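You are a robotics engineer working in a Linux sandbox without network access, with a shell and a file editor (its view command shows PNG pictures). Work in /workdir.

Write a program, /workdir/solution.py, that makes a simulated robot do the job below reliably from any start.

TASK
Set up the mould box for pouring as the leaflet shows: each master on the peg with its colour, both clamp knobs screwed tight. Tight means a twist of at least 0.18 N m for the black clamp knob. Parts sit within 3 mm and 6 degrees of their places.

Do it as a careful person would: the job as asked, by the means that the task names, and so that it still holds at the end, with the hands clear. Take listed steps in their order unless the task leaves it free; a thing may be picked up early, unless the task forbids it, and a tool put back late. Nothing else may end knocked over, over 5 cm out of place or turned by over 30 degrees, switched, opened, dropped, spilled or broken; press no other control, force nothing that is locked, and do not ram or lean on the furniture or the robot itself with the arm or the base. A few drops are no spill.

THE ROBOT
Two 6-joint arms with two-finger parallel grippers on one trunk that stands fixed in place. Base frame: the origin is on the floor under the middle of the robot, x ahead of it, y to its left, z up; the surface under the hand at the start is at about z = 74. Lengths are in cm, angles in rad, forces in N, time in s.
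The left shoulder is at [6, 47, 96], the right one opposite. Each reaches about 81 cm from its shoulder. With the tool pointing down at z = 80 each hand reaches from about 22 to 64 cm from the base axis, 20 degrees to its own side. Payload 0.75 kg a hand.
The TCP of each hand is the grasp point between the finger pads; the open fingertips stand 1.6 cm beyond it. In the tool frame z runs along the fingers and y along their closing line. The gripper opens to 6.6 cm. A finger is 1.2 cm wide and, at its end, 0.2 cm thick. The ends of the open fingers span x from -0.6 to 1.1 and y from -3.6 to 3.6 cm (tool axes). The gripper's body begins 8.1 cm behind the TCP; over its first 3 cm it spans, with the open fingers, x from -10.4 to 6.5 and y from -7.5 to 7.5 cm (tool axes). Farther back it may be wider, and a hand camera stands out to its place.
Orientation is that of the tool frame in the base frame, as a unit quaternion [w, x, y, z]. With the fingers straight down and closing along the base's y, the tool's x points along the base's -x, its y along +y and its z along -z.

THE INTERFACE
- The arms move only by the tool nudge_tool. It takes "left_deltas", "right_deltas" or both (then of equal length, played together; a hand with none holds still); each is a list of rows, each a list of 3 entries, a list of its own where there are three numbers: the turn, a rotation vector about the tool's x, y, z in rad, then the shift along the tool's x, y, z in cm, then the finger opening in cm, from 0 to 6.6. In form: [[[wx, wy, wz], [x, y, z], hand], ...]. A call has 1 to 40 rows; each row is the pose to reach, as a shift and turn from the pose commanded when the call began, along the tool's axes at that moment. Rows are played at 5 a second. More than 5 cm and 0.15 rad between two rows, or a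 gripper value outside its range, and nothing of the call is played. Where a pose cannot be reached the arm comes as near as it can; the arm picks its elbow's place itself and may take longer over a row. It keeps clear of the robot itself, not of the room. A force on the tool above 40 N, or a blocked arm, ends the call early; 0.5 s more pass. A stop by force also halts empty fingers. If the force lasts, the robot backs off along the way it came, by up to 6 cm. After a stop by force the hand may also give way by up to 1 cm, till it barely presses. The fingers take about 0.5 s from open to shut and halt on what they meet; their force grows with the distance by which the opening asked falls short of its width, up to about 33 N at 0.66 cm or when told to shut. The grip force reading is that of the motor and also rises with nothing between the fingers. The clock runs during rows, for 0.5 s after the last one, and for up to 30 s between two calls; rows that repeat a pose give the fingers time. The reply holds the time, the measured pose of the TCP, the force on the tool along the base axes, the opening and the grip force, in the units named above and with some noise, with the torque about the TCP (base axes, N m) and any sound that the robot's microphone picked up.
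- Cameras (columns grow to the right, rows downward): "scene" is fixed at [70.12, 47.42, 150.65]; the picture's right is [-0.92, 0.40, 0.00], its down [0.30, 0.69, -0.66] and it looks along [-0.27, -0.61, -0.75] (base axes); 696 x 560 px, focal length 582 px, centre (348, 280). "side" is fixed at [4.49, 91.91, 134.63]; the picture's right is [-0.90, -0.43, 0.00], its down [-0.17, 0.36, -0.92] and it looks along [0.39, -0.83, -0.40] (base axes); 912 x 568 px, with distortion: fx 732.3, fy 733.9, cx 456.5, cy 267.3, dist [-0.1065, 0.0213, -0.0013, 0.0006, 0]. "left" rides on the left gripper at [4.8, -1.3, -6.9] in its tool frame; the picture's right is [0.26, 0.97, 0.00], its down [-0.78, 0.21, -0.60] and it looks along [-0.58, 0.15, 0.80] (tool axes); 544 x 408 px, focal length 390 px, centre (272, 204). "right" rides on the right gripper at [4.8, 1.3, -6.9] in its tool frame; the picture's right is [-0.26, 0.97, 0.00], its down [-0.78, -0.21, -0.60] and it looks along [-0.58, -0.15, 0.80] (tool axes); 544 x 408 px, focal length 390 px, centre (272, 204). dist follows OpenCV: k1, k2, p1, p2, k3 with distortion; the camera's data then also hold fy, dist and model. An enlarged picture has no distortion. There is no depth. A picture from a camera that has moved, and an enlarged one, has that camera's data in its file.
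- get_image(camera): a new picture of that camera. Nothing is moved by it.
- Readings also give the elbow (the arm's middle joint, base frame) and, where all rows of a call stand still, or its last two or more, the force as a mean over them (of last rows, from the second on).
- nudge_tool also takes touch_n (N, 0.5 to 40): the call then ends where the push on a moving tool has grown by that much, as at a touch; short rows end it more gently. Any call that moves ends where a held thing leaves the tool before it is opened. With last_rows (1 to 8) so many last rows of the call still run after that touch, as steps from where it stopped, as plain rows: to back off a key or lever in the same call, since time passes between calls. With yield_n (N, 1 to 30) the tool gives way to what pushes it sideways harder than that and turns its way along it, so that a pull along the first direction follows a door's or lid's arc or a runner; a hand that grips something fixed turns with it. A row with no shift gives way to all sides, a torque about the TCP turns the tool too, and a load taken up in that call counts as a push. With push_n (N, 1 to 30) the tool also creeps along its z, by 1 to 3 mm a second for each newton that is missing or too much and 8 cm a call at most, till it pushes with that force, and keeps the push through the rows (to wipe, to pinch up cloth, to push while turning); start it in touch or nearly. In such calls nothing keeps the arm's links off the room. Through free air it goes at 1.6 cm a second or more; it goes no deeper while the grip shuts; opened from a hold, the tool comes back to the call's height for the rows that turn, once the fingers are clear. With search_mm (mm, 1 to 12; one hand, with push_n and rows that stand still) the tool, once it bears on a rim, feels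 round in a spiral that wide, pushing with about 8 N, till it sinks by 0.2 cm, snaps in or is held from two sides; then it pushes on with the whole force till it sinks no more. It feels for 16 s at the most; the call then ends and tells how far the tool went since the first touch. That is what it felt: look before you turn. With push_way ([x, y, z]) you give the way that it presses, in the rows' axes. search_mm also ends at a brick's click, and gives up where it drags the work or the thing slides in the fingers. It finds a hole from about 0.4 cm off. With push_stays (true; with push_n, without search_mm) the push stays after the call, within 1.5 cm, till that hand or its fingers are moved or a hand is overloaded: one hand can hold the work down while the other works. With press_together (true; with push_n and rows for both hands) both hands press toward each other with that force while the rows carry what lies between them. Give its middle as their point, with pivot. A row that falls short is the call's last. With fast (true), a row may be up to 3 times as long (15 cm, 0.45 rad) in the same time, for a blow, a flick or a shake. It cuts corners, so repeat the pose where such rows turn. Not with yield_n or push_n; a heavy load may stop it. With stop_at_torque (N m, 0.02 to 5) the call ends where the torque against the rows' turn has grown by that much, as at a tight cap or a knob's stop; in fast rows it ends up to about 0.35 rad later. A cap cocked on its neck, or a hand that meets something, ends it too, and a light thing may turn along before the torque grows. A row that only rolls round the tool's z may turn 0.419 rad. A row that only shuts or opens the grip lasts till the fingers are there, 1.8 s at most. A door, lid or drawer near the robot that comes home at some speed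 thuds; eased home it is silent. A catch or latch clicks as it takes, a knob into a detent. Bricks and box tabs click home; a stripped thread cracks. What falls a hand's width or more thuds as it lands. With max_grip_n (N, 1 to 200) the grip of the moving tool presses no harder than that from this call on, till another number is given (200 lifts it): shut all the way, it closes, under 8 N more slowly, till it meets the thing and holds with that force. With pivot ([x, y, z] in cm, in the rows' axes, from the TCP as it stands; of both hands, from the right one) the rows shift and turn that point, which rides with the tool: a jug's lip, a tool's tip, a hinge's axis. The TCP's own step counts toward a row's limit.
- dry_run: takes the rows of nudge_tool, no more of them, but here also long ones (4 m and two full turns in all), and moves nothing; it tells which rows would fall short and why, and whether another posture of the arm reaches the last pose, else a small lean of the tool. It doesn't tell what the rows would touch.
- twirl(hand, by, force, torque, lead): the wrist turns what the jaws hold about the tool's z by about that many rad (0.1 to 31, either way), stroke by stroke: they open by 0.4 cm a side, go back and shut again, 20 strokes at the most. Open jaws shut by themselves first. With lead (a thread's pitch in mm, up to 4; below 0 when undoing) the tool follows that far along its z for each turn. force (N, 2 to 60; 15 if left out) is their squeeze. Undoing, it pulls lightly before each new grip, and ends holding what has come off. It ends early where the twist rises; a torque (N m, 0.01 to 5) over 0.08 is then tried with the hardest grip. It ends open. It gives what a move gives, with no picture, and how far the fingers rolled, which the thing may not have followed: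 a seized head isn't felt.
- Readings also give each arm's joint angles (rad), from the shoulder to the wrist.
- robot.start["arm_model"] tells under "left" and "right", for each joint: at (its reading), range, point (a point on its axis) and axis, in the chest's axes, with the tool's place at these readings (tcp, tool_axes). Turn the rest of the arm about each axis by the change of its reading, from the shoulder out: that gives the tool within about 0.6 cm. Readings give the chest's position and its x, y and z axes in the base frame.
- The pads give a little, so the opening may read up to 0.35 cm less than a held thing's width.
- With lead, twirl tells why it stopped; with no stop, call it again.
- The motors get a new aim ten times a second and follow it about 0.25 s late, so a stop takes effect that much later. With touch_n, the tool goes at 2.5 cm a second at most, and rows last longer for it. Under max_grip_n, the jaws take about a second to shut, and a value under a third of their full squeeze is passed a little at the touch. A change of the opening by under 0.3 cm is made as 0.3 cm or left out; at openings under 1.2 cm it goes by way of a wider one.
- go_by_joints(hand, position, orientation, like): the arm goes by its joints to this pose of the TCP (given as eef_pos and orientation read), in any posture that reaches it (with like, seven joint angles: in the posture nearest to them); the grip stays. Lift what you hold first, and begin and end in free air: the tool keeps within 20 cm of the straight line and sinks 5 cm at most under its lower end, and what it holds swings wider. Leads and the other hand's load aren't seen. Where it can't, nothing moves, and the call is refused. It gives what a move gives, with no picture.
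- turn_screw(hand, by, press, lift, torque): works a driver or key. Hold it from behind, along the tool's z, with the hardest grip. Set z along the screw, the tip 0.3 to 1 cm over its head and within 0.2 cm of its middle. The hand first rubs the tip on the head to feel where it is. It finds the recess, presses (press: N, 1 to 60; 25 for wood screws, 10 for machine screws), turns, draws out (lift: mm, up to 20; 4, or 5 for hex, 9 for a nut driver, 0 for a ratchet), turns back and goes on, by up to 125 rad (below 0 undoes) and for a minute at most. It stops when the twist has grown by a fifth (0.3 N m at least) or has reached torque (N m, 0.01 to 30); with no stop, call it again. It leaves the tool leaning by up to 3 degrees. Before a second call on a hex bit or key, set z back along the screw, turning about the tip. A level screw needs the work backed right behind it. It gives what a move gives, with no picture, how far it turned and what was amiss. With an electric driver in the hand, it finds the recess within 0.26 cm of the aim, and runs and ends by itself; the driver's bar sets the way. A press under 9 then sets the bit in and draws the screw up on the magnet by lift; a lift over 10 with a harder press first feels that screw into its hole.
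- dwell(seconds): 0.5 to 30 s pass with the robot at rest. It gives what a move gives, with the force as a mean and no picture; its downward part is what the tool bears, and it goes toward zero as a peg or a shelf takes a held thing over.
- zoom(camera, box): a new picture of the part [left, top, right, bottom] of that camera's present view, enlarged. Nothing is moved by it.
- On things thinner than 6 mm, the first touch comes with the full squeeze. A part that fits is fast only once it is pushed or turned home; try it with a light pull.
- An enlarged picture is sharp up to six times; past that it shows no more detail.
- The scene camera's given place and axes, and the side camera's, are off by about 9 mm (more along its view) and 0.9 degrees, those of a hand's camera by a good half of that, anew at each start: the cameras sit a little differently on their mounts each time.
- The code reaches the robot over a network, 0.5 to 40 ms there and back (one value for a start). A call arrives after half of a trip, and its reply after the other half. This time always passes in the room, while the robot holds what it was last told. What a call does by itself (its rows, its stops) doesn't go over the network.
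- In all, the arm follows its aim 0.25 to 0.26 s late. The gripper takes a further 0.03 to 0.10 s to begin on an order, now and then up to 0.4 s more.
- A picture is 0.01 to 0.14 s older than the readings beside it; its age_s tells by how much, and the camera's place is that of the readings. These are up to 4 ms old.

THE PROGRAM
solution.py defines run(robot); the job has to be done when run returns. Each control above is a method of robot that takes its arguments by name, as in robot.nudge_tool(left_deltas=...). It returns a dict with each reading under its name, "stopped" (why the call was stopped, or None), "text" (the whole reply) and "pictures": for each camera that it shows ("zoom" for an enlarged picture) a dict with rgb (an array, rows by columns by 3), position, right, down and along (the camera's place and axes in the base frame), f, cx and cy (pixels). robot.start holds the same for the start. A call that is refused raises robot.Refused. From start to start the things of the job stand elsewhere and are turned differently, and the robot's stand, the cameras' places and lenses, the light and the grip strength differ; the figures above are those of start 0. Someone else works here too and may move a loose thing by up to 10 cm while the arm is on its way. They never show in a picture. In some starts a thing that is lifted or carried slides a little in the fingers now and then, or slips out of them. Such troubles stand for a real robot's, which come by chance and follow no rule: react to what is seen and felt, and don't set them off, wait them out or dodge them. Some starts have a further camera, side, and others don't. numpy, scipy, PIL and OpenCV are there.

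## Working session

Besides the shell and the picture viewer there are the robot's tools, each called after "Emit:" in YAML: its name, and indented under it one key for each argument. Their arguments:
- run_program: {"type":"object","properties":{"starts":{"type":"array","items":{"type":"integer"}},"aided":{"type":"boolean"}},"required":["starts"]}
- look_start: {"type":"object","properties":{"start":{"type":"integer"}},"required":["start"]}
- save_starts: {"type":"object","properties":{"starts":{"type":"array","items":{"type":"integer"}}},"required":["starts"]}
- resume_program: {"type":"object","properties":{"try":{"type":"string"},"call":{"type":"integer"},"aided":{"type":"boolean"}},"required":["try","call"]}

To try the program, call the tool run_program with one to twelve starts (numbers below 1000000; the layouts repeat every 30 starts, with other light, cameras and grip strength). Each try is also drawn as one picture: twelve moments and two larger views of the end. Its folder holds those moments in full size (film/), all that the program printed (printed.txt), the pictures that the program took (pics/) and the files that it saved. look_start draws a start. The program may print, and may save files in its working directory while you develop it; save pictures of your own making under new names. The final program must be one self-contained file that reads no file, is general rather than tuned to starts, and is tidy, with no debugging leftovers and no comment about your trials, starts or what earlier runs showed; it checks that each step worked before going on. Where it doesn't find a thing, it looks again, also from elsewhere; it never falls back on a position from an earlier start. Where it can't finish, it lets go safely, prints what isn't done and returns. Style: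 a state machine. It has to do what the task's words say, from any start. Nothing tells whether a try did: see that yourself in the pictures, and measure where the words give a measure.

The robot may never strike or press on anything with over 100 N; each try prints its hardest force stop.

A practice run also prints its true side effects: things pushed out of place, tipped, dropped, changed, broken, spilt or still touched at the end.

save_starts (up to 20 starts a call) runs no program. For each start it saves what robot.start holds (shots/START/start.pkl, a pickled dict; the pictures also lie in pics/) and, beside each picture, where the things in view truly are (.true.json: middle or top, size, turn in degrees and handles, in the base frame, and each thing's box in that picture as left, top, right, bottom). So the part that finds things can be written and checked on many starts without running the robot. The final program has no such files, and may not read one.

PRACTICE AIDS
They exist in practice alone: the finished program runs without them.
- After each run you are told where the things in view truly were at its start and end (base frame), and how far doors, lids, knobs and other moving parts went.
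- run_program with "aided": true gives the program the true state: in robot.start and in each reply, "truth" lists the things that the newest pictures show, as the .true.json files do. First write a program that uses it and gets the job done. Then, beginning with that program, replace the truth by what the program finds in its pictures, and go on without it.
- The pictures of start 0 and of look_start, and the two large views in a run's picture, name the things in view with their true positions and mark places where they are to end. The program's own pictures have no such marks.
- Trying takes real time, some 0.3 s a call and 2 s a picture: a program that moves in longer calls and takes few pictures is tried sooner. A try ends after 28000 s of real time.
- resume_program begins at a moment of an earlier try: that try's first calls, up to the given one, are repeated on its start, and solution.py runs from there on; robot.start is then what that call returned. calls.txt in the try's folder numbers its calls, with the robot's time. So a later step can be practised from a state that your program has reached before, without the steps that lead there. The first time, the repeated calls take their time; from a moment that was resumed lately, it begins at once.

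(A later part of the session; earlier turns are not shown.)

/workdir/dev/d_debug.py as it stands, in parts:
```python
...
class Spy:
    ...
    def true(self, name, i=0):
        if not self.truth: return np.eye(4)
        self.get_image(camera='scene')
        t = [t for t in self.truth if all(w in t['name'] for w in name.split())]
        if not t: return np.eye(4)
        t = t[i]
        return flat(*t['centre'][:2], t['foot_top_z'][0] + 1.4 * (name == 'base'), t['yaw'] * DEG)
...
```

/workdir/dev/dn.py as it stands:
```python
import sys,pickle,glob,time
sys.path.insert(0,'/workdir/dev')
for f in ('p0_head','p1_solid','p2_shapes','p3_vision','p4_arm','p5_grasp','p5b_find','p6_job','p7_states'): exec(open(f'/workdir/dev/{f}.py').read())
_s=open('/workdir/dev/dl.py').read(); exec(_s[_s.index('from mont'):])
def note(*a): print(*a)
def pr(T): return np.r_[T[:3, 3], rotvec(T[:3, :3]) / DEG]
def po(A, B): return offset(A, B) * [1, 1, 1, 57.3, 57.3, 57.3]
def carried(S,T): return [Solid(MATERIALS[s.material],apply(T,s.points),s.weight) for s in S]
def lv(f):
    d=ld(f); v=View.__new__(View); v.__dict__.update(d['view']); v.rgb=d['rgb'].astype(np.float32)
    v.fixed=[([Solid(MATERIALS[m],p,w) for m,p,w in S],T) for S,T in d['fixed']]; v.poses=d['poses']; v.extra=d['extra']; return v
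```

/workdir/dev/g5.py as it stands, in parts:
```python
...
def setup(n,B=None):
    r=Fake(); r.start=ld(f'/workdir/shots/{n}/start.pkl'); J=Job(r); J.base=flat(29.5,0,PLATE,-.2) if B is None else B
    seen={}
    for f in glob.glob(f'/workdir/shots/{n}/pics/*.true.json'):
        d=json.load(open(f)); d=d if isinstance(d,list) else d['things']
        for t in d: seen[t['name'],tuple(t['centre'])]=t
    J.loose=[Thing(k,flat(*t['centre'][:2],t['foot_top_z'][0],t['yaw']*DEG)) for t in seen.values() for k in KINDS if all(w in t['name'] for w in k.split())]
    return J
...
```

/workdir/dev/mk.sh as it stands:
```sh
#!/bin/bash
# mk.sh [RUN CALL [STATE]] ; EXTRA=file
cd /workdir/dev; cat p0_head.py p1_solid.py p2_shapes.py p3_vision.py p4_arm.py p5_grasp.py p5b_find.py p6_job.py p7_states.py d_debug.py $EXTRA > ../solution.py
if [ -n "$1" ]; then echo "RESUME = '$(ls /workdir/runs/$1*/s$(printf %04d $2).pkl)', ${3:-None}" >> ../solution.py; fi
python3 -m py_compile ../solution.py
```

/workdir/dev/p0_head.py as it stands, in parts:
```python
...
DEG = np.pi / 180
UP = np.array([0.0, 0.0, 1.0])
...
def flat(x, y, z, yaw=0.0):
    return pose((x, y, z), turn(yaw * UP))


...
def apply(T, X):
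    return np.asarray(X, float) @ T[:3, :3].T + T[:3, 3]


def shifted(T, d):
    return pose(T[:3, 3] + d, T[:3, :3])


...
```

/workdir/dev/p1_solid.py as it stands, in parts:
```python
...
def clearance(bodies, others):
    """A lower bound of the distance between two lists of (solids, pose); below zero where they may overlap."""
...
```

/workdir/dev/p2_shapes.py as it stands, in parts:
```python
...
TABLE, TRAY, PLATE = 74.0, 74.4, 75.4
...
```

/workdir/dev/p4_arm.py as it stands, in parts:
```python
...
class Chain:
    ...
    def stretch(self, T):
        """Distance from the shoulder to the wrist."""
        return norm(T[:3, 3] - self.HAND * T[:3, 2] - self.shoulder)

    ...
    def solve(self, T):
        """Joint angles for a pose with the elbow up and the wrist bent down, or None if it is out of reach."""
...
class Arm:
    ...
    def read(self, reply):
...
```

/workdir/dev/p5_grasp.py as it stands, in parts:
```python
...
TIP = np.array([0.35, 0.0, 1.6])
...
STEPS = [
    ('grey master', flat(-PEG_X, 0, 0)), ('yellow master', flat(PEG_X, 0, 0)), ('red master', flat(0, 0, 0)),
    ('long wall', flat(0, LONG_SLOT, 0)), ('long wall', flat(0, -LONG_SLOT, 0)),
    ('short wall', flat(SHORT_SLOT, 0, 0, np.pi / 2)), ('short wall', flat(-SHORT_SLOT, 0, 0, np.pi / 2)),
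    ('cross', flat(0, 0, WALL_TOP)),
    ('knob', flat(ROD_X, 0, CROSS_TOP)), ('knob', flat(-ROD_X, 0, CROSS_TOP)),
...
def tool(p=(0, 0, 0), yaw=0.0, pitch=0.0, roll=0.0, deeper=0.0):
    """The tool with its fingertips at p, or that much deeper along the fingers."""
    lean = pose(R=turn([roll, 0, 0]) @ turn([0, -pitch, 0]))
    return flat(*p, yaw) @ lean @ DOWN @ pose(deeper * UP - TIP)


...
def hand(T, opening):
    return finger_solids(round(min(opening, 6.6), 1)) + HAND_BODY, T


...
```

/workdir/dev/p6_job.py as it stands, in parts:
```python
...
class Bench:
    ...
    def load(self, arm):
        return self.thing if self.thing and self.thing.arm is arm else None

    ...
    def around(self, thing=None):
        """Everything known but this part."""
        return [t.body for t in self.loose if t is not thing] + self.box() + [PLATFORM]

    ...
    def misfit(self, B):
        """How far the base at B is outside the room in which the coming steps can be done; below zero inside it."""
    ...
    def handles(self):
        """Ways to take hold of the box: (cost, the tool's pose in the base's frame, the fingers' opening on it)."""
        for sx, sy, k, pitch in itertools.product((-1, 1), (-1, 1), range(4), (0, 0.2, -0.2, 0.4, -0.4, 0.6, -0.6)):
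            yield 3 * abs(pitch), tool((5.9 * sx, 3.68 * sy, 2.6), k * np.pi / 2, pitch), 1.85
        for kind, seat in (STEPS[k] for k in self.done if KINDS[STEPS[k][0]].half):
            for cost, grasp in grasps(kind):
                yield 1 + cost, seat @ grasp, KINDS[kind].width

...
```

```bash
cd /workdir; cat dev/p5b_find.py dev/p6_job.py
```

```text
# ---------------------------------------------------------------- finding things

LOOK_ALIKE = {'grey master': 'knob', 'knob': 'grey master'}
TRAY_SPOTS = [(56, -27), (56, -43), (56, -12), (56, 12), (56, 27), (56, 40)]
SPOTS = [(56, -9), (56, 9), (56, 27), (56, -27), (56, -45), (56, 45), (38, -18), (38, 18), (36, 0), (36, -38), (36, 38),
         (24, -16), (24, 16), (45, -58), (45, 58)]


def middle(kind):
    return np.array([0, 0, max(s.high[2] for s in SHAPES[kind]) / 2])


def spread_of(kind, T, shift, rise, tilt, spin, leaning=0.05):
    """Covariance of a part's pose; a round part has no spin to find, and a standing wall may lean."""
    axis = np.outer(T[:3, 2], T[:3, 2])
    spin = spin if KINDS[kind].half or kind == 'knob' else 1e-3
    P = np.diag(np.square([shift, shift, rise, 0, 0, 0]))
    P[3:, 3:] = tilt ** 2 * (np.eye(3) - axis) + spin ** 2 * axis
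    if 'wall' in kind:
        P[3:, 3:] += leaning ** 2 * np.outer(T[:3, 0], T[:3, 0])
    return P


def search(view, kind, point, radius, others):
    """The best fit of a part that stands near a point, or None if none is convincing."""
    solids, fits = SHAPES[kind], []
    guess = flat(*point[:2], TRAY + 0.9 * (kind == 'cross'))
    period = np.pi if KINDS[kind].half else np.pi / 3 if kind == 'knob' else 0.1
    for start in sweep(view, solids, guess, radius, np.arange(0, period - 0.01, np.pi / 18), 2, 0.3):
        fit = Fit(view, solids, start, spread_of(kind, start, 1, 0.5, 0.02, 0.2), others, (12, 6, 3, 3))
        if fit.support < 0.68 or fit.count < 15:
            continue
        plain, colour = filling(view, solids, fit.T, others)
        ends = [fit.hits[side * fit.points[:, 0] > solids[0].high[0] - 0.05] for side in (-1, 1) if KINDS[kind].half]
        whole = all(len(hits) < 4 or hits.mean() > 0.4 for hits in ends)
        note('  search', kind, pr(fit.T)[[0, 1, 2, 5]], fit.support, fit.count, plain, colour, whole)  #D
        if whole and plain > 0.85 and colour > 0.25 and clearance([(solids, fit.T)], others) > -0.4:
            fits.append(fit)
    return best_of(fits)


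def search_base(view, solids, point, others=()):
    """The best fit of the base anywhere near a point, or None."""
    spread = [1, 1, 1, 0.03, 0.03, 0.1]
    starts = sweep(view, solids, flat(*point[:2], PLATE), 13, np.arange(24) * np.pi / 24, 4)
    best = max((Fit(view, solids, T, spread, others) for T in starts), key=lambda f: f.support * min(f.count, 150), default=None)
    if best is None:
        return None
    # Only the pegs' colours tell one end from the other.
    ends = view.project(apply(best.T, [(x + np.cos(a), np.sin(a), 0.1) for x in (PEG_X, -PEG_X) for a in ROUND]))[0]
    x, y = np.clip(ends.round().astype(int), 0, view.size - 1).T
    yellow = view.coloured('yellow')[y, x].reshape(2, -1).mean(1)
    note('  search base', pr(best.T), best.support, best.count, yellow)  #D
    if abs(yellow[0] - yellow[1]) < 0.15:
        return None
    best = Fit(view, solids, best.T @ flat(0, 0, 0, np.pi * (yellow[1] > yellow[0])), spread, others)
    return best if best.support > 0.7 and best.count > 100 else None


# ---------------------------------------------------------------- the workbench

CRUISE = 84.5
BASE = SHAPES['base']
PLATFORM = [block('black', (-30, 17), (-70, 70), (TABLE, 83.3)), block('black', (-30, 9.6), (-70, 70), (83.3, 110))], np.eye(4)


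class Thing:
    """A part, its pose as last seen and, while it is held, its arm and its pose in the tool frame."""

    def __init__(self, kind, T):
        self.kind, self.T = kind, T
        self.arm = self.held = self.taken_from = None
        self.placed = False
        self.turned = 0.0

    @property
    def body(self):
        return SHAPES[self.kind], self.arm.T @ self.held if self.arm else self.T


class Bench:
    """What is known of the things on the table, and the looks, plans and moves that the states are made of."""

    def __init__(self, robot):
        self.arms = {side: Arm(robot, side) for side in ('left', 'right')}
        self.calibration = Calibration(self.arms)
        self.base, self.base_known = None, False
        self.loose = []
        self.done = set()
        self.step = self.thing = self.seat = self.rise = None
        self.missed = []

    def other(self, arm):
        return self.arms['left' if arm.side == 'right' else 'right']

    def load(self, arm):
        return self.thing if self.thing and self.thing.arm is arm else None

    def holds(self):
        return fits_grip(self.thing.kind, self.thing.arm.width)

    def missing(self):
        """The kinds of part that are still to be fitted and whose place is not known."""
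        wanted = collections.Counter(kind for k, (kind, _) in enumerate(STEPS) if k not in self.done)
        return list(wanted - collections.Counter(t.kind for t in self.loose))

    def box(self, B=None):
        """The base and the parts that are in place."""
        B = self.base if B is None else B
        return [(BASE, B)] + [(SHAPES[STEPS[k][0]], B @ STEPS[k][1]) for k in sorted(self.done)]

    def assembly(self):
        """The base and the parts in place as one body."""
        return BASE + [solid.moved(STEPS[k][1], 0.2) for k in sorted(self.done) for solid in SHAPES[STEPS[k][0]]]

    def around(self, thing=None):
        """Everything known but this part."""
        return [t.body for t in self.loose if t is not thing] + self.box() + [PLATFORM]

    def goal(self, rise, aside=(0, 0)):
        """The tool's pose for the held part that far over its seat."""
        return self.base @ self.seat @ pose([*aside, rise]) @ inverse(self.thing.held)

    def progress(self):
        """The current part's pose relative to its seat."""
        return inverse(self.base @ self.seat) @ self.thing.body[1]

    def heights(self):
        """How far each end of the current part is above its seat."""
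        half = KINDS[self.thing.kind].half
        return apply(self.progress(), [(-half, 0, 0), (half, 0, 0)])[:, 2]

    def misfit(self, B):
        """How far the base at B is outside the room in which the coming steps can be done; below zero inside it."""
        xs = apply(B, BASE[0].points)[:, 0]
        excess = [16 - xs.min(), xs.max() - 44]
        for k in set(range(len(STEPS) if CROSS_STEP in self.done else CROSS_STEP + 1)) - self.done:
            kind, seat = STEPS[k]
            T = tool(apply(B @ seat, 3 * UP))
            excess.append(self.arms['left' if k < CROSS_STEP else 'right'].chain.stretch(T) - 58)
            if kind == 'knob':
                excess.append(20.8 - T[0, 3])
        return max(excess)

    # ------------------------------------------------------------ moving about

    def raised(self, arm, T):
        """The pose, lifted so that the hand and its load pass over everything on the table."""
        thing = self.load(arm)
        bodies = [hand(T, 6.6)] + ([(SHAPES[thing.kind], T @ thing.held)] if thing else [])
        return arm.within(shifted(T, max(CRUISE - lowest(bodies), 0) * UP))

    def travel(self, arm, T, opening=6.6):
        start, end = self.raised(arm, arm.T), self.raised(arm, T)
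        if start[2, 3] > arm.T[2, 3] + 0.5:
            arm.move(start)
        arm.swing(end, None if self.load(arm) else opening)
        if end[2, 3] > T[2, 3] + 0.1:
            arm.move(T)

    def park(self, arm):
        T = tool((33, 36 * arm.sign, 94))
        if norm(offset(T, arm.T)[:3]) > 3:
            self.travel(arm, T)

    def make_room(self, arm, T):
        """Parks the other arm if it is near the place where this one is to go."""
        other = self.other(arm)
        if arm.sign * (T[1, 3] - other.T[1, 3]) < 22 or arm.sign * T[1, 3] < 4:
            self.park(other)

    def watch(self, worker, part, grasp, distance):
        """Puts the other arm's camera where it best tells what the working hand's camera cannot of a part's pose."""
        arm, working, options = self.other(worker), hand(part[1] @ grasp, 3.0), []
        others, lever = self.around(self.thing), KINDS[self.thing.kind].half
        known = 0.5 * promise(worker.preview(working[1], KINDS[self.thing.kind].width), *part, others)
        known += np.diag(1 / np.square([0.4, 0.4, 0.4, 0.04, 0.04, 0.04]))
        for yaw, pitch in itertools.product((0.7, 1.0, 1.3, 1.6, 1.9, 2.2, 2.5), (0.35, 0.55)):
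            T = arm.aimed(self.focus(part[1]), tool(yaw=-arm.sign * yaw, pitch=pitch), distance)
            own = hand(T, 6.6)
            if (arm.chain.solve(T) is not None and lowest([own]) > CRUISE and T[0, 3] > 18
                    and clearance([own], [working, PLATFORM]) > 2.9):
                doubt = np.diag(np.linalg.inv(known + promise(arm.preview(T, 6.6), *part, others + [working])))
                options.append((doubt[:3].sum() + lever ** 2 * doubt[3:].sum() / 2, T))
        if not options:
            raise Setback('no place to watch the base from')
        note('watch', np.sqrt([o[0] for o in options]))  #D
        T = min(options, key=lambda o: o[0])[1]
        if norm(offset(T, arm.T)) > 1:
            if worker.sign * (worker.T[1, 3] - self.base[1, 3]) < 4:
                self.park(worker)
            self.travel(arm, T)

    def focus(self, T):
        """The point to aim at so that both the base and a part at T are in view."""
        return 0.6 * self.base[:3, 3] + 0.4 * T[:3, 3] + 2 * UP

    # ------------------------------------------------------------ seeing

    def overlook(self, point, distance=38):
        """A picture of the table round a point, by the arm that is better placed."""
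        options, point = [], np.r_[point[:2], TABLE + 1]
        for arm, share, pitch in itertools.product(self.arms.values(), (0.5, 1, 0), (0, 0.2, -0.2, 0.4, -0.4, -0.6)):
            way = point - arm.chain.shoulder
            T = arm.aimed(point, tool(yaw=share * np.arctan2(way[1], way[0]), pitch=pitch), distance)
            if T[0, 3] > 22 and arm.chain.solve(T) is not None:
                options.append((norm(way) / 15 + abs(pitch) + abs(share - 0.5) + arm.chain.strain(T), arm, T))
        if not options:
            return None
        _, arm, T = min(options, key=lambda o: o[0])
        self.make_room(arm, T)
        self.travel(arm, T)
        return arm.look()

    def fit_base(self, view, others=()):
        """The base's fit in a picture, at or round its last known place; None if it isn't there."""
        solids, spread, others = self.assembly(), [1, 1, 1, 0.03, 0.03, 0.1], [*others, PLATFORM]
        fit = Fit(view, solids, self.base, spread, others)
        if fit.support < 0.75:
            starts = sweep(view, solids, self.base, 11, np.arange(-5, 6) * 0.12)
            fit = best_of([fit] + [Fit(view, solids, T, spread, others) for T in starts])
        note('base', fit.support, fit.count, po(fit.T, self.base)); show('base', view, [(solids, fit.T), *others])  #D
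        return fit if fit.support > 0.6 else None

    def see_base(self, view, others=()):
        fit = self.fit_base(view, others)
        if fit is None:
            self.base_known = False
            raise Setback('the base is not where it was')
        return fit

    def learn(self, arm, anew=False):
        """Looks at the base, and learns from it where the base and the hand truly are."""
        if anew:
            self.calibration.forget_base()
        self.base = self.calibration.learn(arm, self.see_base(arm.look()))

    def see(self, arm, thing):
        """Looks at a loose part where it was last seen; tells whether it is still there."""
        view, solids, others = arm.look(), SHAPES[thing.kind], self.around(thing)
        spread = spread_of(thing.kind, thing.T, 1, 0.3, 0.01 if thing.T[2, 2] > 0.98 else 0.1, 0.1)
        fit = Fit(view, solids, thing.T, spread, others)
        if fit.support < 0.7:
            fit = best_of([fit] + [Fit(view, solids, T, spread, others) for T in sweep(view, solids, thing.T, 2.5)])
        note('see', thing.kind, fit.support, fit.count, po(fit.T, thing.T)); show(thing.kind, view, [(solids, fit.T), *others])  #D
        if fit.support > 0.5:
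            thing.T = upright(fit.T, middle(thing.kind))
        return fit.support > 0.5

    def sight(self, arm):
        """Finds the base from both hands at once, and returns both views in the working hand's reckoning.

        The two arms reckon a little differently; skew is that difference as last found.
        """
        watcher, part = self.other(arm), self.thing.body
        far, near = watcher.look(self.focus(part[1]), 1.6), arm.look()
        far.fixed += [hand(arm.T, arm.width)]
        seen = self.see_base(far, [part]).T
        self.base = shifted(seen, arm.skew)
        task = near, self.assembly(), self.base, [0.3, 0.3, 0.3, 0.006, 0.006, 0.006], [part, PLATFORM]
        fit = Fit(*task)
        if fit.support < 0.75:
            fit = best_of([fit] + [Fit(*task, start=shifted(self.base, d)) for d in 0.6 * np.vstack([np.eye(3), -np.eye(3)])])
        if fit.support > 0.55:
            self.base, arm.skew = fit.T, fit.T[:3, 3] - seen[:3, 3]
        note('near base', fit.support, fit.count, po(fit.T, seen))  #D
        far.T = self.base @ inverse(seen) @ far.T
        far.fixed[0] = far.fixed[0][0], self.base @ inverse(seen) @ watcher.T
        return near, far

    def measure(self, arm):
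        """Finds the base and the current part from both hands at once; tells whether the part was seen."""
        thing, views = self.thing, self.sight(arm)
        if thing.placed:
            thing.T = self.base @ self.seat
        (solids, guess), others = thing.body, self.around(thing)
        ray = unit(guess[:3, 3] - views[0].T[:3, 3])

        def attempt(T, tilt):
            spread = spread_of(thing.kind, T, 0.2, 0.2, tilt, 0.1 if thing.kind == 'knob' else 0.02, leaning=0)
            spread[:3, :3] += 0.3 ** 2 * np.outer(ray, ray)
            fits = [fit for fit in (Fit(view, solids, T, spread, others) for view in views) if fit.count >= 8]
            return [fit.support for fit in fits] or [0], fuse([fit for fit in fits if fit.support > 0.5], T, spread)

        supports, T = attempt(guess, 0.02 if KINDS[thing.kind].half else 0.008)
        note('measure', thing.kind, np.array(supports), po(T, guess))  #D
        if min(supports) < 0.7:
            slid = [attempt(start, tilt) for start, tilt in self.mishaps(ray)]
            better, moved_to = max(slid, key=lambda s: np.mean(s[0]))
            note('  slid?', np.array(better), po(moved_to, T))  #D
            if np.mean(better) > np.mean(supports) + 0.08:
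                supports, T = better, moved_to
        for name, view in zip(('near', 'far'), views): show(name, view, [(solids, T), *self.box()], (thing.kind, guess, arm.T))  #D
        if max(supports) > 0.55:
            thing.T, thing.held = T, inverse(arm.T) @ T
        return max(supports) > 0.55

    def mishaps(self, ray):
        """Other poses that the current part may have, each with the spread of its tilt: slid, turned or stuck."""
        thing, T = self.thing, self.thing.body[1]
        poses = [(shifted(T, d * ray), 0.01) for d in (-0.6, 0.6)]
        if thing.arm:
            pad, closing = apply(thing.arm.T, TIP - 0.9 * UP), thing.arm.T[:3, 1]
            return poses + [(pivoted(T, pad, angle * closing), 0.06) for angle in (-0.7, -0.4, -0.17, 0.17, 0.4, 0.7)]
        return poses + [(shifted(T, rise * UP), 0.06) for rise in (0, 0.9, 1.8)]

    # ------------------------------------------------------------ planning

    def seats(self, arm, kind, grasp):
        """Ways to bring a part, held so, to its seat: (cost, the part's pose in the base's frame, rise at release)."""
        found = []
        for yaw in KINDS[kind].turns:
            seat = STEPS[self.step][1] @ flat(0, 0, 0, yaw)
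            T = self.base @ seat @ grasp
            q = arm.chain.solve(shifted(T, (KINDS[kind].entry + 1) * UP))
            if q is None:
                continue
            for rise in np.arange(0, KINDS[kind].drop + 0.1, 0.5):
                body = hand(shifted(T, rise * UP), KINDS[kind].width + 0.7)
                gap = min(clearance([body], self.around(self.thing)), lowest([body]) - PLATE + 0.2)
                if gap > 0.25:
                    blind = 0.0 if KINDS[kind].half else max(-(seat @ grasp)[:2, 0] @ seat[:2, 3], 0) / 4
                    cost = 0.6 * rise + 0.6 / gap + 0.2 * abs(q[5]) + 0.1 * abs(q[5] - arm.q[5]) + blind + arm.chain.strain(T)
                    found.append((cost, seat, rise))
                    break
        return found

    def plan(self, thing, leans=(0, 4, 7.5)):
        """The best arm and grasp for a part, and how to lean it in its slot (a pose in its own frame), or None.

        For the current step's part, the grasp has to suit the seat too.
        """
        kind, options, plans, seating = KINDS[thing.kind], [], [], {}
        leans = {sign * lean for lean in leans for sign in (-1, 1)} if 'wall' in thing.kind else {0}
        for arm, (cost, grasp), lean in itertools.product(self.arms.values(), grasps(thing.kind), leans):
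            leaning = pivoted(np.eye(4), 0.5 * UP, [lean * DEG, 0, 0])
            T = thing.T @ leaning @ grasp
            if T[2, 2] < -0.5 and arm.chain.stretch(shifted(T, 5 * UP)) < Chain.SPAN - 0.2:
                tried = sum(norm(offset(T, X) * [0.2, 0.2, 0.2, 1, 1, 1]) < 0.4 for X in self.missed)
                options.append((cost + abs(lean) / 4 + arm.chain.strain(T) + 2 * tried, arm, grasp, leaning))
        for cost, arm, grasp, leaning in sorted(options, key=lambda o: o[0]):
            if plans and cost + 1 > min(p[0] for p in plans):
                break
            T = thing.T @ leaning @ grasp
            q = arm.chain.solve(T)
            if q is None or lowest([hand(T, 6.6)]) < TABLE + 0.05:
                continue
            gap = clearance([hand(back(T, d), gape(thing.kind, leaning)) for d in (0, 3)], self.around(thing))
            if gap > 0.2:
                alike = arm.side, *(grasp if kind.half else grasp[2]).round(2).flat
                if alike not in seating:
                    seats = self.seats(arm, thing.kind, grasp) if thing is self.thing else [(0,)]
                    seating[alike] = min((s[0] for s in seats), default=None)
                if seating[alike] is not None:
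                    plans.append((cost + 0.6 / gap + 0.3 * abs(q[5]) + seating[alike], arm, grasp, leaning))
        return min(plans, key=lambda p: p[0])[1:] if plans else None

    def handles(self):
        """Ways to take hold of the box: (cost, the tool's pose in the base's frame, the fingers' opening on it)."""
        for sx, sy, k, pitch in itertools.product((-1, 1), (-1, 1), range(4), (0, 0.2, -0.2, 0.4, -0.4, 0.6, -0.6)):
            yield 3 * abs(pitch), tool((5.9 * sx, 3.68 * sy, 2.6), k * np.pi / 2, pitch), 1.85
        for kind, seat in (STEPS[k] for k in self.done if KINDS[STEPS[k][0]].half):
            for cost, grasp in grasps(kind):
                yield 1 + cost, seat @ grasp, KINDS[kind].width

    def plan_drag(self):
        """An empty hand, its grasp on the box, the fingers' opening on it, and the shift toward the best place."""
        B, options = self.base, []
        ways = [np.array([x - B[0, 3], y - B[1, 3], 0]) for x in np.arange(26, 33, 0.5) for y in range(-14, 10)]
        way = min(ways, key=lambda d: max(self.misfit(shifted(B, d)), -2) + 0.02 * norm(d))
        if way[0] < -5:
            way[1] = 0  # straight out from between the trays first
        for cost, grasp, width in self.handles():
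            T = B @ grasp
            if clearance([hand(T, width + 1.4)], self.around()) < 0.25:
                continue
            # A grip bears little torque about the upright, so it should lead the middle of the base.
            lever = apply(T, TIP) - B[:3, 3]
            cost += 0.5 * abs(np.cross(lever, unit(way))[2]) - 0.25 * lever @ unit(way)
            for arm in self.arms.values():
                if self.load(arm) or arm.chain.solve(shifted(T, 5 * UP)) is None:
                    continue
                for share in (1, 0.75, 0.5, 0.25):
                    end = shifted(T, share * way)
                    if arm.chain.solve(shifted(end, 5 * UP)) is not None and clearance([hand(end, width + 1.4)], [PLATFORM]) > 0.5:
                        strain = arm.chain.strain(T) + arm.chain.strain(end) + 0.2 * abs(arm.chain.solve(shifted(end, 5 * UP))[5])
                        options.append((cost + strain / 2 - 8 * share, arm, grasp, width, share * way))
                        break
        if not options:
            raise Setback('no grasp on the base')
        return min(options, key=lambda o: o[0])[1:]
```

```bash
cd /workdir; cat dev/p7_states.py dev/d_debug.py
```

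```text
# ---------------------------------------------------------------- the job

TRAY_PULL = 3.2            # how far the walls' tray may be drawn nearer
THREAD = 38.0              # how far a knob turns from the thread's start to the cross
TIGHT, FIRM = 0.18, 0.37   # N m: the twist asked for, and the reading aimed at, which has the wrist's friction in it


class Job(Bench):
    """The state machine. Each state is a method that returns the next one; a Setback leads to recover."""

    def __init__(self, robot):
        super().__init__(robot)
        self.calibrated = False
        self.hint = None
        self.setbacks = 0
        self.worker = None
        self.tray_drawn = False
        self.troubles = Setback, robot.Refused, np.linalg.LinAlgError

    def prepare(self):
        """Finds where each camera sits on its hand."""
        for arm in self.arms.values():
            for x, y in ((33, 36), (32, 26), (27, 20)):
                self.travel(arm, tool((x, y * arm.sign, 94)))
                if arm.find_mount():
                    break
        return self.find_base

    def find_base(self):
        spots = SPOTS if self.base is None else [self.base[:2, 3], *sorted(SPOTS, key=lambda s: norm(s - self.base[:2, 3]))]
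        for spot in spots:
            view = self.overlook(spot)
            fit = view and (self.base is not None and self.fit_base(view) or search_base(view, self.assembly(), spot, [PLATFORM]))
            if fit:
                show('base', view, [(BASE, fit.T)])  #D
                self.base, self.base_known = level(fit.T, PLATE), True
                return self.bring_base
        raise Setback('the base is not to be seen')

    def bring_base(self):
        """Draws the box by a post, a wall or its cross to where the arms reach the places of the coming steps."""
        if self.misfit(self.base) < 0:
            return self.resume
        planned = self.base
        arm, grasp, width, way = self.plan_drag()
        note('drag', arm.side, pr(self.base)[[0, 1, 5]], self.misfit(self.base), 'tip', apply(grasp, TIP), grasp[2, 2], 'by', way)  #D
        self.park(self.other(arm))
        self.travel(arm, arm.within(back(planned @ grasp, 12)))
        self.learn(arm, anew=True)
        if norm(offset(self.base, planned)[:3]) > 3:
            return self.bring_base
        T = self.base @ grasp
        arm.move(back(T, 3.5), opening=width + 1.4)
        arm.move(T, speed=1.5)
        arm.grip(0, max_grip_n=200)
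        note('handle width', arm.width, po(arm.T, T))  #D
        if abs(arm.width + 0.05 - width) > 0.4:
            raise Setback('missed the grip on the box')
        try:
            arm.drag(shifted(T, way))
        finally:
            self.base = level(arm.T @ inverse(grasp), PLATE)
        arm.grip(width + 1.4)
        arm.move(back(arm.T, 3), speed=1.5)
        self.travel(arm, arm.within(arm.aimed(self.base[:3, 3], tool(yaw=-arm.sign * 0.7), 30)))
        self.learn(arm, anew=True)
        if norm(offset(self.base, planned)[:2]) < 0.3 * norm(way):
            raise Setback('the box does not follow')
        return self.bring_base

    def resume(self):
        """Takes the job up where it stands."""
        if not self.calibrated:
            return self.calibrate
        if self.thing and self.thing.arm:
            return self.carry
        return self.revisit if self.thing and self.thing.placed else self.survey

    def calibrate(self):
        """Looks at the base from several sides with each hand, which tells the errors of the joints' readings."""
        self.calibration.forget_base()
        for arm in self.arms.values():
            self.park(self.other(arm))
            for yaw, distance, pitch, x, y in ((0, 26, 0, 0, 3), (1.57, 24, -0.35, -2, 0), (2.15, 28, 0.55, 0, 0)):
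                point = self.base[:3, 3] + [x, y * arm.sign, 0]
                self.travel(arm, arm.within(arm.aimed(point, tool(yaw=-arm.sign * yaw, pitch=pitch), distance)))
                self.learn(arm)
        note('zero', [a.zero / DEG for a in self.arms.values()], pr(self.base), pr(ROBOT.true('base')))  #D
        self.calibrated, self.setbacks = True, 0
        return self.survey

    def survey(self):
        """Looks over the table, from the likeliest spot outward, till each part that is still to be fitted is found."""
        spots = TRAY_SPOTS if self.hint is None else [self.hint]
        spots = spots + sorted(SPOTS, key=lambda s: norm(s - (self.base[:2, 3] if self.hint is None else self.hint)))
        for spot in spots:
            view = self.overlook(spot) if self.missing() else None
            for kind in self.missing() if view else ():
                radius = 0.8 * KINDS[kind].half + 1.5
                for point in seeds(view, MATERIALS[SHAPES[kind][0].material], radius, self.around()):
                    fit = kind in self.missing() and search(view, kind, point, radius, self.around())
                    rival = fit and kind in LOOK_ALIKE and search(view, LOOK_ALIKE[kind], fit.T[:3, 3], radius, self.around())
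                    if fit and not (rival and rival.support > fit.support):
                        self.loose.append(Thing(kind, fit.T))
                        note('FOUND', kind, pr(fit.T), 'true', ROBOT.nearest(kind, fit.T))  #D
            if view: show('survey', view, [t.body for t in self.loose[::-1]])  #D
        self.hint = None
        return self.next_step

    def next_step(self):
        self.thing = None
        self.step = next((k for k in range(len(STEPS)) if k not in self.done), None)
        if self.step is None:
            return self.finish
        if self.misfit(self.base) > 0:
            return self.bring_base
        things = [t for t in self.loose if t.kind == STEPS[self.step][0]]
        if not things:
            self.loose = []
            raise Setback(f'the {STEPS[self.step][0]} is not to be seen')
        self.thing = min(things, key=lambda t: t.T[0, 3])
        return self.pick

    def forget(self, thing):
        """Forgets a part's place, which the next survey will look at first."""
        self.hint, self.thing = thing.body[1][:2, 3], None
        self.loose.remove(thing)

    def take_hold(self, thing, arm, grasp, leaning):
        """Looks at a part on the way down to it, and grips it; tells whether it was still where the plan has it."""
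        planned = thing.T
        T = planned @ leaning @ grasp
        top = max(apply(planned, s.points)[:, 2].max() for s in SHAPES[thing.kind])
        clear = (top + 0.9 - apply(T, TIP)[2]) / -T[2, 2]
        note('plan', thing.kind, arm.side, 'tip', apply(grasp, TIP), 'way', grasp[:3, 2], 'lean', pr(leaning)[3], arm.chain.stretch(T))  #D
        self.make_room(arm, T)
        self.travel(arm, arm.within(arm.aimed(apply(planned, middle(thing.kind)), T, 22)), KINDS[thing.kind].width + 3)
        for close in (False, True):
            if close:
                arm.move(arm.within(back(thing.T @ leaning @ grasp, clear)))
            if not self.see(arm, thing):
                self.forget(thing)
                return False
        if norm(offset(thing.T, planned) * [1, 1, 1, 5, 5, 5]) > 1.5:
            return False
        T = thing.T @ leaning @ grasp
        self.missed.append(T)
        arm.move(back(T, clear), opening=gape(thing.kind, leaning))
        arm.move(T, speed=1.2)
        arm.settle(T, 0.3, 1)
        arm.grip(0, max_grip_n=KINDS[thing.kind].grip)
        note('at grasp', po(arm.T, T), 'width', arm.width)  #D
        if not fits_grip(thing.kind, arm.width):
            raise Setback(f'missed the {thing.kind}')
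        self.missed.pop()
        return True

    def pick(self):
        thing = self.thing
        plan = self.plan(thing)
        if plan is None and 'wall' in thing.kind and not self.tray_drawn:
            return self.draw_tray
        plan = plan or self.plan(thing, leans=(10, 13, 16))
        if plan is None:
            self.forget(thing)
            raise Setback(f'no grasp on the {thing.kind}')
        arm, grasp, leaning = plan
        _, self.seat, self.rise = min(self.seats(arm, thing.kind, grasp), key=lambda s: s[0])
        if not self.take_hold(thing, *plan):
            return self.survey
        thing.taken_from, self.worker = arm.T, arm
        thing.arm, thing.held = arm, inverse(arm.T) @ thing.T @ leaning
        thing.held[1, 3] = 0
        arm.move(shifted(arm.T, 2.4 * UP), speed=0.8)
        arm.move(arm.within(shifted(arm.T, 3.7 * UP)), speed=1.5)
        if not self.holds():
            raise Setback(f'lost the {thing.kind}')
        if not KINDS[thing.kind].half:
            view = arm.look()
            fit = Fit(view, *thing.body, spread_of(thing.kind, thing.body[1], 0.2, 0.2, 0.008, 0.1))
            note('in hand', arm.width, fit.support, fit.count, po(fit.T, thing.body[1])); show('held', view, [(SHAPES[thing.kind], fit.T)])  #D
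            if fit.support > 0.6:
                thing.held = inverse(arm.T) @ fit.T
        return self.carry

    def draw_tray(self):
        """Draws the walls' tray a little nearer by another wall that stands in it, to bring a far wall in reach."""
        far = self.thing
        walls = [t for t in self.loose if 'wall' in t.kind and t is not far and norm(offset(t.T, far.T)[:3]) < 16]
        walls.sort(key=lambda t: abs(offset(t.T, far.T)[:3] @ far.T[:3, 0]))
        wall, plan = next(((t, plan) for t in walls if (plan := self.plan(t, leans=(0, 4)))), (None, None))
        if plan is None:
            self.tray_drawn = True
            return self.pick
        if not self.take_hold(wall, *plan):
            return self.survey
        arm, start, across = plan[0], plan[0].T, wall.T[:3, 1]
        self.tray_drawn = True
        arm.drag(shifted(start, -TRAY_PULL * np.sign(across[0]) * across))
        for thing in (far, *walls):
            thing.T = shifted(thing.T, offset(arm.T, start)[:3] * [1, 1, 0])
        arm.grip(2.4)
        arm.move(arm.within(back(arm.T, 3.5)), speed=1.5)
        return self.pick

    def carry(self):
        """Takes the held part to over its seat, with the other hand's camera watching."""
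        thing, kind, arm = self.thing, KINDS[self.thing.kind], self.thing.arm
        if self.misfit(self.base) > 1:
            return self.bring_base
        grasp = inverse(thing.held)
        _, self.seat, self.rise = min(self.seats(arm, thing.kind, grasp), key=lambda s: s[0], default=(0, self.seat, self.rise))
        note('seat', pr(self.seat), self.rise)  #D
        entering = self.base @ shifted(self.seat, kind.entry * UP)
        self.watch(arm, (SHAPES[thing.kind], entering), grasp, 30 + 2 * min(self.setbacks, 4))
        self.travel(arm, self.raised(arm, self.goal(kind.entry + 1.5)))
        view = self.other(arm).look()
        view.fixed += [hand(arm.T, arm.width)]
        seen = self.see_base(view, [thing.body]).T
        if norm(offset(seen, self.base) * [1, 1, 0, 0, 0, 10]) > 1.5:
            self.base = level(seen, PLATE)
            return self.carry
        arm.move(self.goal(kind.entry + 1.5))
        return self.insert

    def insert(self):
        """Lines the part up just over its guide and lowers it lightly; lifts and aims again where it bears on a rim."""
        thing, kind, arm = self.thing, KINDS[self.thing.kind], self.thing.arm
        for attempt in range(10):
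            if not (self.holds() and self.measure(arm)):
                raise Setback(f'the {thing.kind} is not to be seen in the hand')
            note('SEEN', pr(self.progress()), 'depth', kind.entry - self.heights(), 'true', ROBOT.miss(thing.kind, self.seat))  #D
            if attempt and self.heights().max() < kind.entry - 0.35 and norm(self.progress()[:2, 3]) < 0.5:
                return self.seat_part
            reach = 0.6 * np.sqrt(max(attempt - 1, 0)) * (attempt % 2 or not kind.half)
            aside = np.multiply(kind.play, reach) * [np.cos(2.4 * attempt), np.sin(2.4 * attempt)]
            for _ in range(3):
                arm.move(self.goal(kind.entry + 0.5, aside), speed=1.0)
                if 0.25 < self.progress()[2, 3] - kind.entry < 0.9:
                    break
            arm.trim(thing.held, self.goal(kind.entry, aside) @ thing.held, kind.play, kind.half)
            before = self.progress()
            arm.lower(before[2, 3] - kind.entry + 0.75, 4)
            if self.progress()[2, 3] > kind.entry - 0.55 and arm.bearing < 4.5:
                note('  again', pr(self.progress()), arm.reply[arm.side + '_force'])  #D
                arm.lower(0.5, 2)
            note('PECK', thing.kind, attempt, aside, pr(before), '->', pr(self.progress()), arm.reply[arm.side + '_force'])  #D
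        raise Setback(f'the {thing.kind} does not go in')

    def seat_part(self):
        """Lets the part down to its seat and lets go of it."""
        thing, arm = self.thing, self.worker
        if thing.kind != 'knob':
            arm.move(self.goal(self.rise), speed=0.6)
        note('home', pr(self.progress()), arm.reply[arm.side + '_force'])  #D
        thing.arm, thing.T, thing.placed = None, self.base @ self.seat, True
        if thing.kind == 'knob':
            return self.screw
        arm.grip(arm.width + 0.8)
        arm.move(shifted(arm.T, 5 * UP), speed=1.5)
        return self.check

    def check(self):
        """Looks whether the part sits in its place; if not, it is taken up again."""
        thing = self.thing
        if not self.measure(self.worker):
            if self.setbacks >= 2:
                self.forget(thing)
            raise Setback(f'the {thing.kind} is not to be seen in its place')
        note('CHECK', thing.kind, pr(self.progress()), self.heights(), 'true', ROBOT.miss(thing.kind, self.seat))  #D
        if self.heights().max() > (0.55 if KINDS[thing.kind].half else 0.4) or norm(self.progress()[:2, 3]) > 0.6:
            thing.placed = False
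            raise Setback(f'the {thing.kind} is not home')
        return self.tick_off

    def tick_off(self):
        self.loose.remove(self.thing)
        self.done.add(self.step)
        self.setbacks = 0
        return self.next_step

    def screw(self):
        """Runs the knob down stroke by stroke, with a light grip, till the twist rises at the thread's end."""
        thing, arm = self.thing, self.worker
        if thing.turned > 4 * THREAD:
            raise Setback('the knob does not come tight')
        for _ in range(9):
            self.take_knob(-2.85, 11)
            start, count = arm.rolled, int((2.85 - arm.rolled) / 0.13)
            turns = [pose(TIP) @ flat(0, 0, 0, 0.13 * k) @ pose(-TIP) for k in range(1, count + 1)]
            arm.move(*(arm.T @ T for T in turns), speed=4, stop_at_torque=0.1)
            thing.turned += max(arm.rolled - start, 2)
            self.rep('turned')  #D
            if arm.stopped and thing.turned > THREAD / 2:
                break
        return self.tighten

    def rep(self, tag):  #D
        arm = self.worker; k = inverse(arm.T) @ self.base @ self.seat; m = ROBOT.miss('knob', self.seat)  #D
        note(tag, 'rod', k[:3, 3], 'w', arm.width, 'twist', arm.twist, 'roll', arm.rolled, 'turned', self.thing.turned, 'true', None if m is None else m[[2, 5]], pr(ROBOT.true('base'))[[0, 1, 5]])  #D

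    def take_knob(self, rolled, force):
        """Lets go of the knob, rolls the hand to this angle and grips again, centred on the rod."""
        arm = self.worker
        arm.grip(4.4)
        arm.roll(rolled - arm.rolled)
        self.thing.T = self.base @ shifted(self.seat, 0.3 * UP)
        self.sight(arm)
        arm.settle(tool(apply(self.base @ self.seat, 0.45 * UP), yaw_of(arm.T) + np.pi), 0.15, 3)
        arm.grip(0, max_grip_n=force)
        if arm.width < 1.5:
            self.forget(self.thing)
            raise Setback('the knob is not on its rod')
        if abs(arm.width - 2.75) > 0.3:
            raise Setback('a bad grip on the knob')

    def tighten(self):
        """Turns the knob home with the hardest grip, and tries it again from fresh grips."""
        arm, peaks = self.worker, []
        while len(peaks) < 3 or (min(peaks[-2:]) < FIRM and len(peaks) < 6):
            self.take_knob(-1.2 + 0.35 * (len(peaks) % 3), 200)
            peaks.append(self.wring())
            self.rep(f'wrung {peaks[-1]:.2f}')  #D
            if peaks[-1] < TIGHT:
                return self.screw
        if np.median(peaks[-3:]) < TIGHT + 0.08:
            raise Setback('the fingers slip on the knob')
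        arm.grip(4.4)
        arm.move(shifted(arm.T, 4 * UP), speed=1.5)
        return self.tick_off

    def wring(self):
        """Turns in small steps till the twist is firm or the fingers have passed a lobe; returns the highest twist."""
        arm, start, peak = self.worker, self.worker.rolled, 0.0
        trace = []  #D
        for _ in range(45):
            arm.roll(np.clip((FIRM + 0.08 - arm.twist) / 7, 0.018, 0.05))
            trace.append(round(100 * arm.twist))  #D
            peak = max(peak, arm.twist)
            if peak > FIRM or arm.rolled - start > (1.1 if peak > TIGHT - 0.05 else 0.4):
                break
        note('trace', *trace)  #D
        arm.play([arm.q])
        return peak

    def revisit(self):
        """Brings both hands back to a part that was let go in its place."""
        thing, arm = self.thing, self.worker
        over = tool(apply(self.base, self.seat[:3, 3] * [1, 1, 0]) + 10.5 * UP, -arm.sign * 0.7)
        self.watch(arm, thing.body, inverse(thing.T) @ over, 30 + 2 * self.setbacks)
        self.travel(arm, arm.within(over), 4.4)
        return self.screw if thing.kind == 'knob' else self.check

    def recover(self):
        """Brings both hands back into free air; a part that has left the fingers is looked for where it was last."""
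        thing = self.thing
        self.setbacks += 1
        if thing and thing.arm and not self.holds():
            thing.T, thing.arm = thing.body[1], None
            thing.placed = norm(self.progress()[:2, 3]) < 1
            if not thing.placed:
                self.forget(thing)
        if self.setbacks > 6:
            return self.give_up
        self.withdraw()
        return self.bring_base if self.base_known else self.find_base

    def withdraw(self):
        """Lifts the hands straight up, opening an empty one a little first, and parks them."""
        for arm in self.arms.values():
            if lowest([hand(arm.T, arm.width)]) < CRUISE - 0.5:
                if not self.load(arm):
                    arm.grip(max(arm.width, 0.6) + 0.8)
                arm.move(self.raised(arm, arm.T), speed=1.5)
        for arm in sorted(self.arms.values(), key=lambda a: -a.sign * a.T[1, 3]):
            self.park(arm)

    def give_up(self):
        """Sets a held part down where it was taken from, and draws the hands back."""
        thing = self.thing
        with contextlib.suppress(*self.troubles):
            if thing and thing.arm:
                arm = thing.arm
                self.make_room(arm, thing.taken_from)
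                self.travel(arm, arm.within(shifted(thing.taken_from, 3 * UP)))
                arm.move(shifted(thing.taken_from, 0.2 * UP), speed=0.8)
                thing.arm = None
        with contextlib.suppress(*self.troubles):
            self.withdraw()
        print('Not done:', ', '.join(kind for k, (kind, _) in enumerate(STEPS) if k not in self.done))
        return None

    def finish(self):
        self.withdraw()
        print('The mould box is set up.')
        return None


def run(robot):
    robot = debug_robot(robot)  #D
    job = Job(robot)
    state = job.prepare
    while state:
        debug_save(state)  #D
        try:
            state = state()
        except job.troubles as trouble:
            note('SETBACK', trouble)  #D
            print('Setback:', trouble)
            state = job.recover
import pickle, time
np.set_printoptions(precision=2, suppress=True, linewidth=220)
CLOCK = [0.0, 0, 0]; LAGS = []
def note(*a):
    with open('log.txt', 'a') as f:
        print(f'{CLOCK[0]:6.1f}', *[round(float(x), 3) if isinstance(x, (float, np.floating)) else x for x in a], file=f)
def show(name, view, bodies=(), extra=None):
    CLOCK[1] += 1
    im = np.clip(view.rgb, 0, 255).astype(np.uint8)[:, :, ::-1].copy()
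    bodies = list(bodies)
    for k, (S, T) in enumerate(bodies):
        o = Outline(view, S, T, bodies[:k] + bodies[k + 1:], spacing=6)
        if not len(o.points) or k > 3: continue
        o.search(3); g, m, _ = o.match(T, 1.2)
        for u, gg, mm in zip(o.pixel, g, m):
            cv2.circle(im, tuple(np.round(u * 8).astype(int)), 7, (0, 255, 0) if abs(gg) < 1.5 and mm > .08 else (255, 0, 255), -1, cv2.LINE_AA, 3)
    f = f'v{CLOCK[1]:03d}_{name.replace(" ", "_")}'
    cv2.imwrite(f + '.jpg', im, [cv2.IMWRITE_JPEG_QUALITY, 90])
    d = {k: v for k, v in view.__dict__.items() if k not in ('rgb', 'fixed', 'logs', 'hidden')}
    pickle.dump(dict(view=d, rgb=view.rgb.astype(np.uint8), poses=[T for S, T in bodies], extra=extra,
                     fixed=[([(s.material, s.points, s.weight) for s in S], T) for S, T in view.fixed]), open(f + '.pkl', 'wb'))
class Spy:
    def __init__(self, robot):
        self.seen = {}; self.robot = robot; self.start = robot.start; self.Refused = robot.Refused; self.truth = robot.start.get('truth'); CLOCK[0] = robot.start.get('time', 0)
    def __getattr__(self, name):
        def call(**k):
            r = getattr(self.robot, name)(**k); CLOCK[2] += 1
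            if r.get('time') is not None: CLOCK[0] = r['time']
            if r.get('truth'): self.truth = r['truth']
            if r.get('stopped'): note('STOPPED', name, r['stopped'])
            for line in r.get('text', '').split('\n'):
                if not line.startswith(('left_', 'right_', 'time', 'chest', 'stop', 'stops')) and 'joints allow' not in line and name not in ('zoom', 'get_image') and line.strip(): note('TEXT', line[:400])
            return r
        return call
    def true(self, name, i=0):
        if not self.truth: return np.eye(4)
        self.get_image(camera='scene')
        t = [t for t in self.truth if all(w in t['name'] for w in name.split())]
        if not t: return np.eye(4)
        t = t[i]
        return flat(*t['centre'][:2], t['foot_top_z'][0] + 1.4 * (name == 'base'), t['yaw'] * DEG)
    def all(self):
        self.get_image(camera='scene'); out = []
        for t in self.truth:
            self.seen[t['name'] + str(sum(u['name'] == t['name'] for u in out))] = t; out.append(t)
        return [(k, flat(*t['centre'][:2], t['foot_top_z'][0], t['yaw'] * DEG)) for t in out for k in KINDS if all(w in t['name'] for w in k.split())]
    def nearest(self, kind, T):
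        c = apply(T, middle(kind)); t = min((t for t in self.truth or [] if all(w in t['name'] for w in kind.split())), key=lambda t: norm(t['centre'] - c), default=None)
        return t and (t['centre'] - c, t.get('size'))
    def miss(self, kind, seat):
        if not self.truth: return None
        A = self.all(); t = [t for t in self.truth if 'base' in t['name']]
        if not t: return None
        t = t[0]; S = flat(*t['centre'][:2], PLATE, t['yaw'] * DEG) @ seat
        return min((pr(inverse(S) @ T) for k, T in A if k == kind), key=lambda d: norm(d[:3]), default=None)
def debug_robot(robot):
    global ROBOT
    ROBOT = Spy(robot); return ROBOT
def debug_save(state):
    note(f'== {state.__name__} call {CLOCK[2]} cpu {time.process_time():.0f} v{CLOCK[1] + 1}')
def pr(T): return np.r_[T[:3, 3], rotvec(T[:3, :3]) / DEG]
def po(A, B): return offset(A, B) * [1, 1, 1, 57.3, 57.3, 57.3]
```

```bash
cd /workdir; sed -i 's/r=Fake(); r.start=/r=Fake(); r.Refused=Exception; r.start=/' dev/g5.py; ./dev/mk.sh; python3 dev/lint.py; time timeout 550 python3 dev/g9.py 0 1 3 5 7 10 15 19 21 26 2>&1 | cut -c1-330
```

```text
undefined {} {'get_image': 1771, '__dict__': 1753}
unused ['run'] ['LAGS']
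start 0 [ 50.5 -12.7 -41. ] r p0 lat1.1 [ 30.  -12.7] 12.0 | l p0 lat-2.0 [30.  3.] -1.6 | 
lo x0.0 p12 l7 st58.4 r0.0; PULL lo x0.0 p24 l7 st58.8 r0.0; sh x0.0 p0 l0 st55.4 r1.5; sh x-1.3 p12 l0 st57.3 r0.0; cr x0.0 p0 l0 st56.1 r0.0; Traceback (most recent call last):
  File "/workdir/dev/g9.py", line 14, in <module>
    if k==8: drags()
             ~~~~~^^
  File "/workdir/dev/g9.py", line 9, in drags
    t0=time.time(); a,g,w,way=J.plan_drag(); lever=apply(J.base@g,TIP)-J.base[:3,3]; J.base=shifted(J.base,way)
                              ~~~~~~~~~~~^^
  File "<string>", line 333, in plan_drag
Setback: no grasp on the base
real	0m10.353s
user	0m10.437s
sys	0m0.091s
```

```bash
cd /workdir; cat > dev/g10.py <<'E'
exec(open('/workdir/dev/g5.py').read().split("if __name__")[0])
def note(*a): pass
J=setup(0); J.base=flat(30,3,PLATE,-41*DEG); J.loose=[]; J.done=set(range(8))
print(J.misfit(J.base))
for k in (8,9,10):
    T=tool(apply(J.base@STEPS[k][1],3*UP)); print(T[:3,3],J.arms['right'].chain.stretch(T))
for cost,grasp,width in J.handles():
    T=J.base@grasp
    c=clearance([hand(T,width+1.4)],J.around())
    if c>0.0: print(round(cost,1),apply(grasp,TIP),grasp[:3,2],width,round(c,2),[a.chain.solve(shifted(T,5*UP)) is not None for a in J.arms.values()])
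E
python3 dev/g10.py | head -50
```

```text
1.2183239598665523
[36.73 -2.54 86.  ] 54.94943591506918
[23.97  8.54 86.  ] 59.21832395986655
[30.35  3.   84.83] 56.300222024429
```

```bash
cd /workdir; cat > dev/g10.py <<'E'
exec(open('/workdir/dev/g5.py').read().split("if __name__")[0])
def note(*a): pass
J=setup(0); J.loose=[]
def both(B):
    J.done=set(); a=J.misfit(B); J.done=set(range(8)); return max(a,J.misfit(B))
for yaw in range(-90,90,15):
    r=min((both(flat(x,y,PLATE,yaw*DEG)),x,y) for x in np.arange(26,33,.5) for y in np.arange(-6,6,.5)); print(yaw,np.round(r,1),end=' | ')
print()
import collections
for n in range(30):
    try:
        t=[t for f in glob.glob(f'/workdir/shots/{n}/pics/*.true.json') for d in [json.load(open(f))] for t in (d if isinstance(d,list) else d['things']) if 'base' in t['name']][0]
        print(n,np.round(t['centre'][:2]),round(t['yaw']),end=' | ')
    except Exception as e: print(n,'-',end=' | ')
E
python3 dev/g10.py | head -50
```

```text
-90 [ 0.5 26.  -1.5] | -75 [ 0.3 26.  -1. ] | -60 [-0.1 27.   0. ] | -45 [-0.5 28.5  1. ] | -30 [-1.3 29.5  1.5] | -15 [-1.1 30.   0.5] | 0 [-0.6 29.5 -1. ] | 15 [ 0.  29.  -1.5] | 30 [ 0.3 28.  -2.5] | 45 [ 0.5 27.5 -3. ] | 60 [ 0.3 27.  -3. ] | 75 [ 0.6 26.  -2.5] | 
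0 [ 50. -13.] -41 | 1 [51. -9.] -84 | 2 [ 49. -14.] -166 | 3 [56. -2.] 27 | 4 [51. -3.] -95 | 5 [55.  2.] 141 | 6 [ 49. -12.] 145 | 7 [54. -4.] -77 | 8 [50. -3.] 46 | 9 [ 51. -10.] 12 | 10 [ 50. -15.] -56 | 11 [57.  2.] 20 | 12 [55. -3.] 136 | 13 [49. -4.] 160 | 14 [52. -8.] -164 | 15 [56. -4.] 124 | 16 [52. -8.] -41 | 17 [51. -6.] -79 | 18 [ 52. -14.] 172 | 19 [57.  5.] 79 | 20 [53.  1.] -69 | 21 [57. -5.] -94 | 22 [56.  2.] -146 | 23 [49. -7.] -175 | 24 [55. -4.] 23 | 25 [52. -5.] 177 | 26 [49.  7.] 104 | 27 [54. -8.] 174 | 28 [51. -4.] -54 | 29 [52. -3.] -107 | 
```

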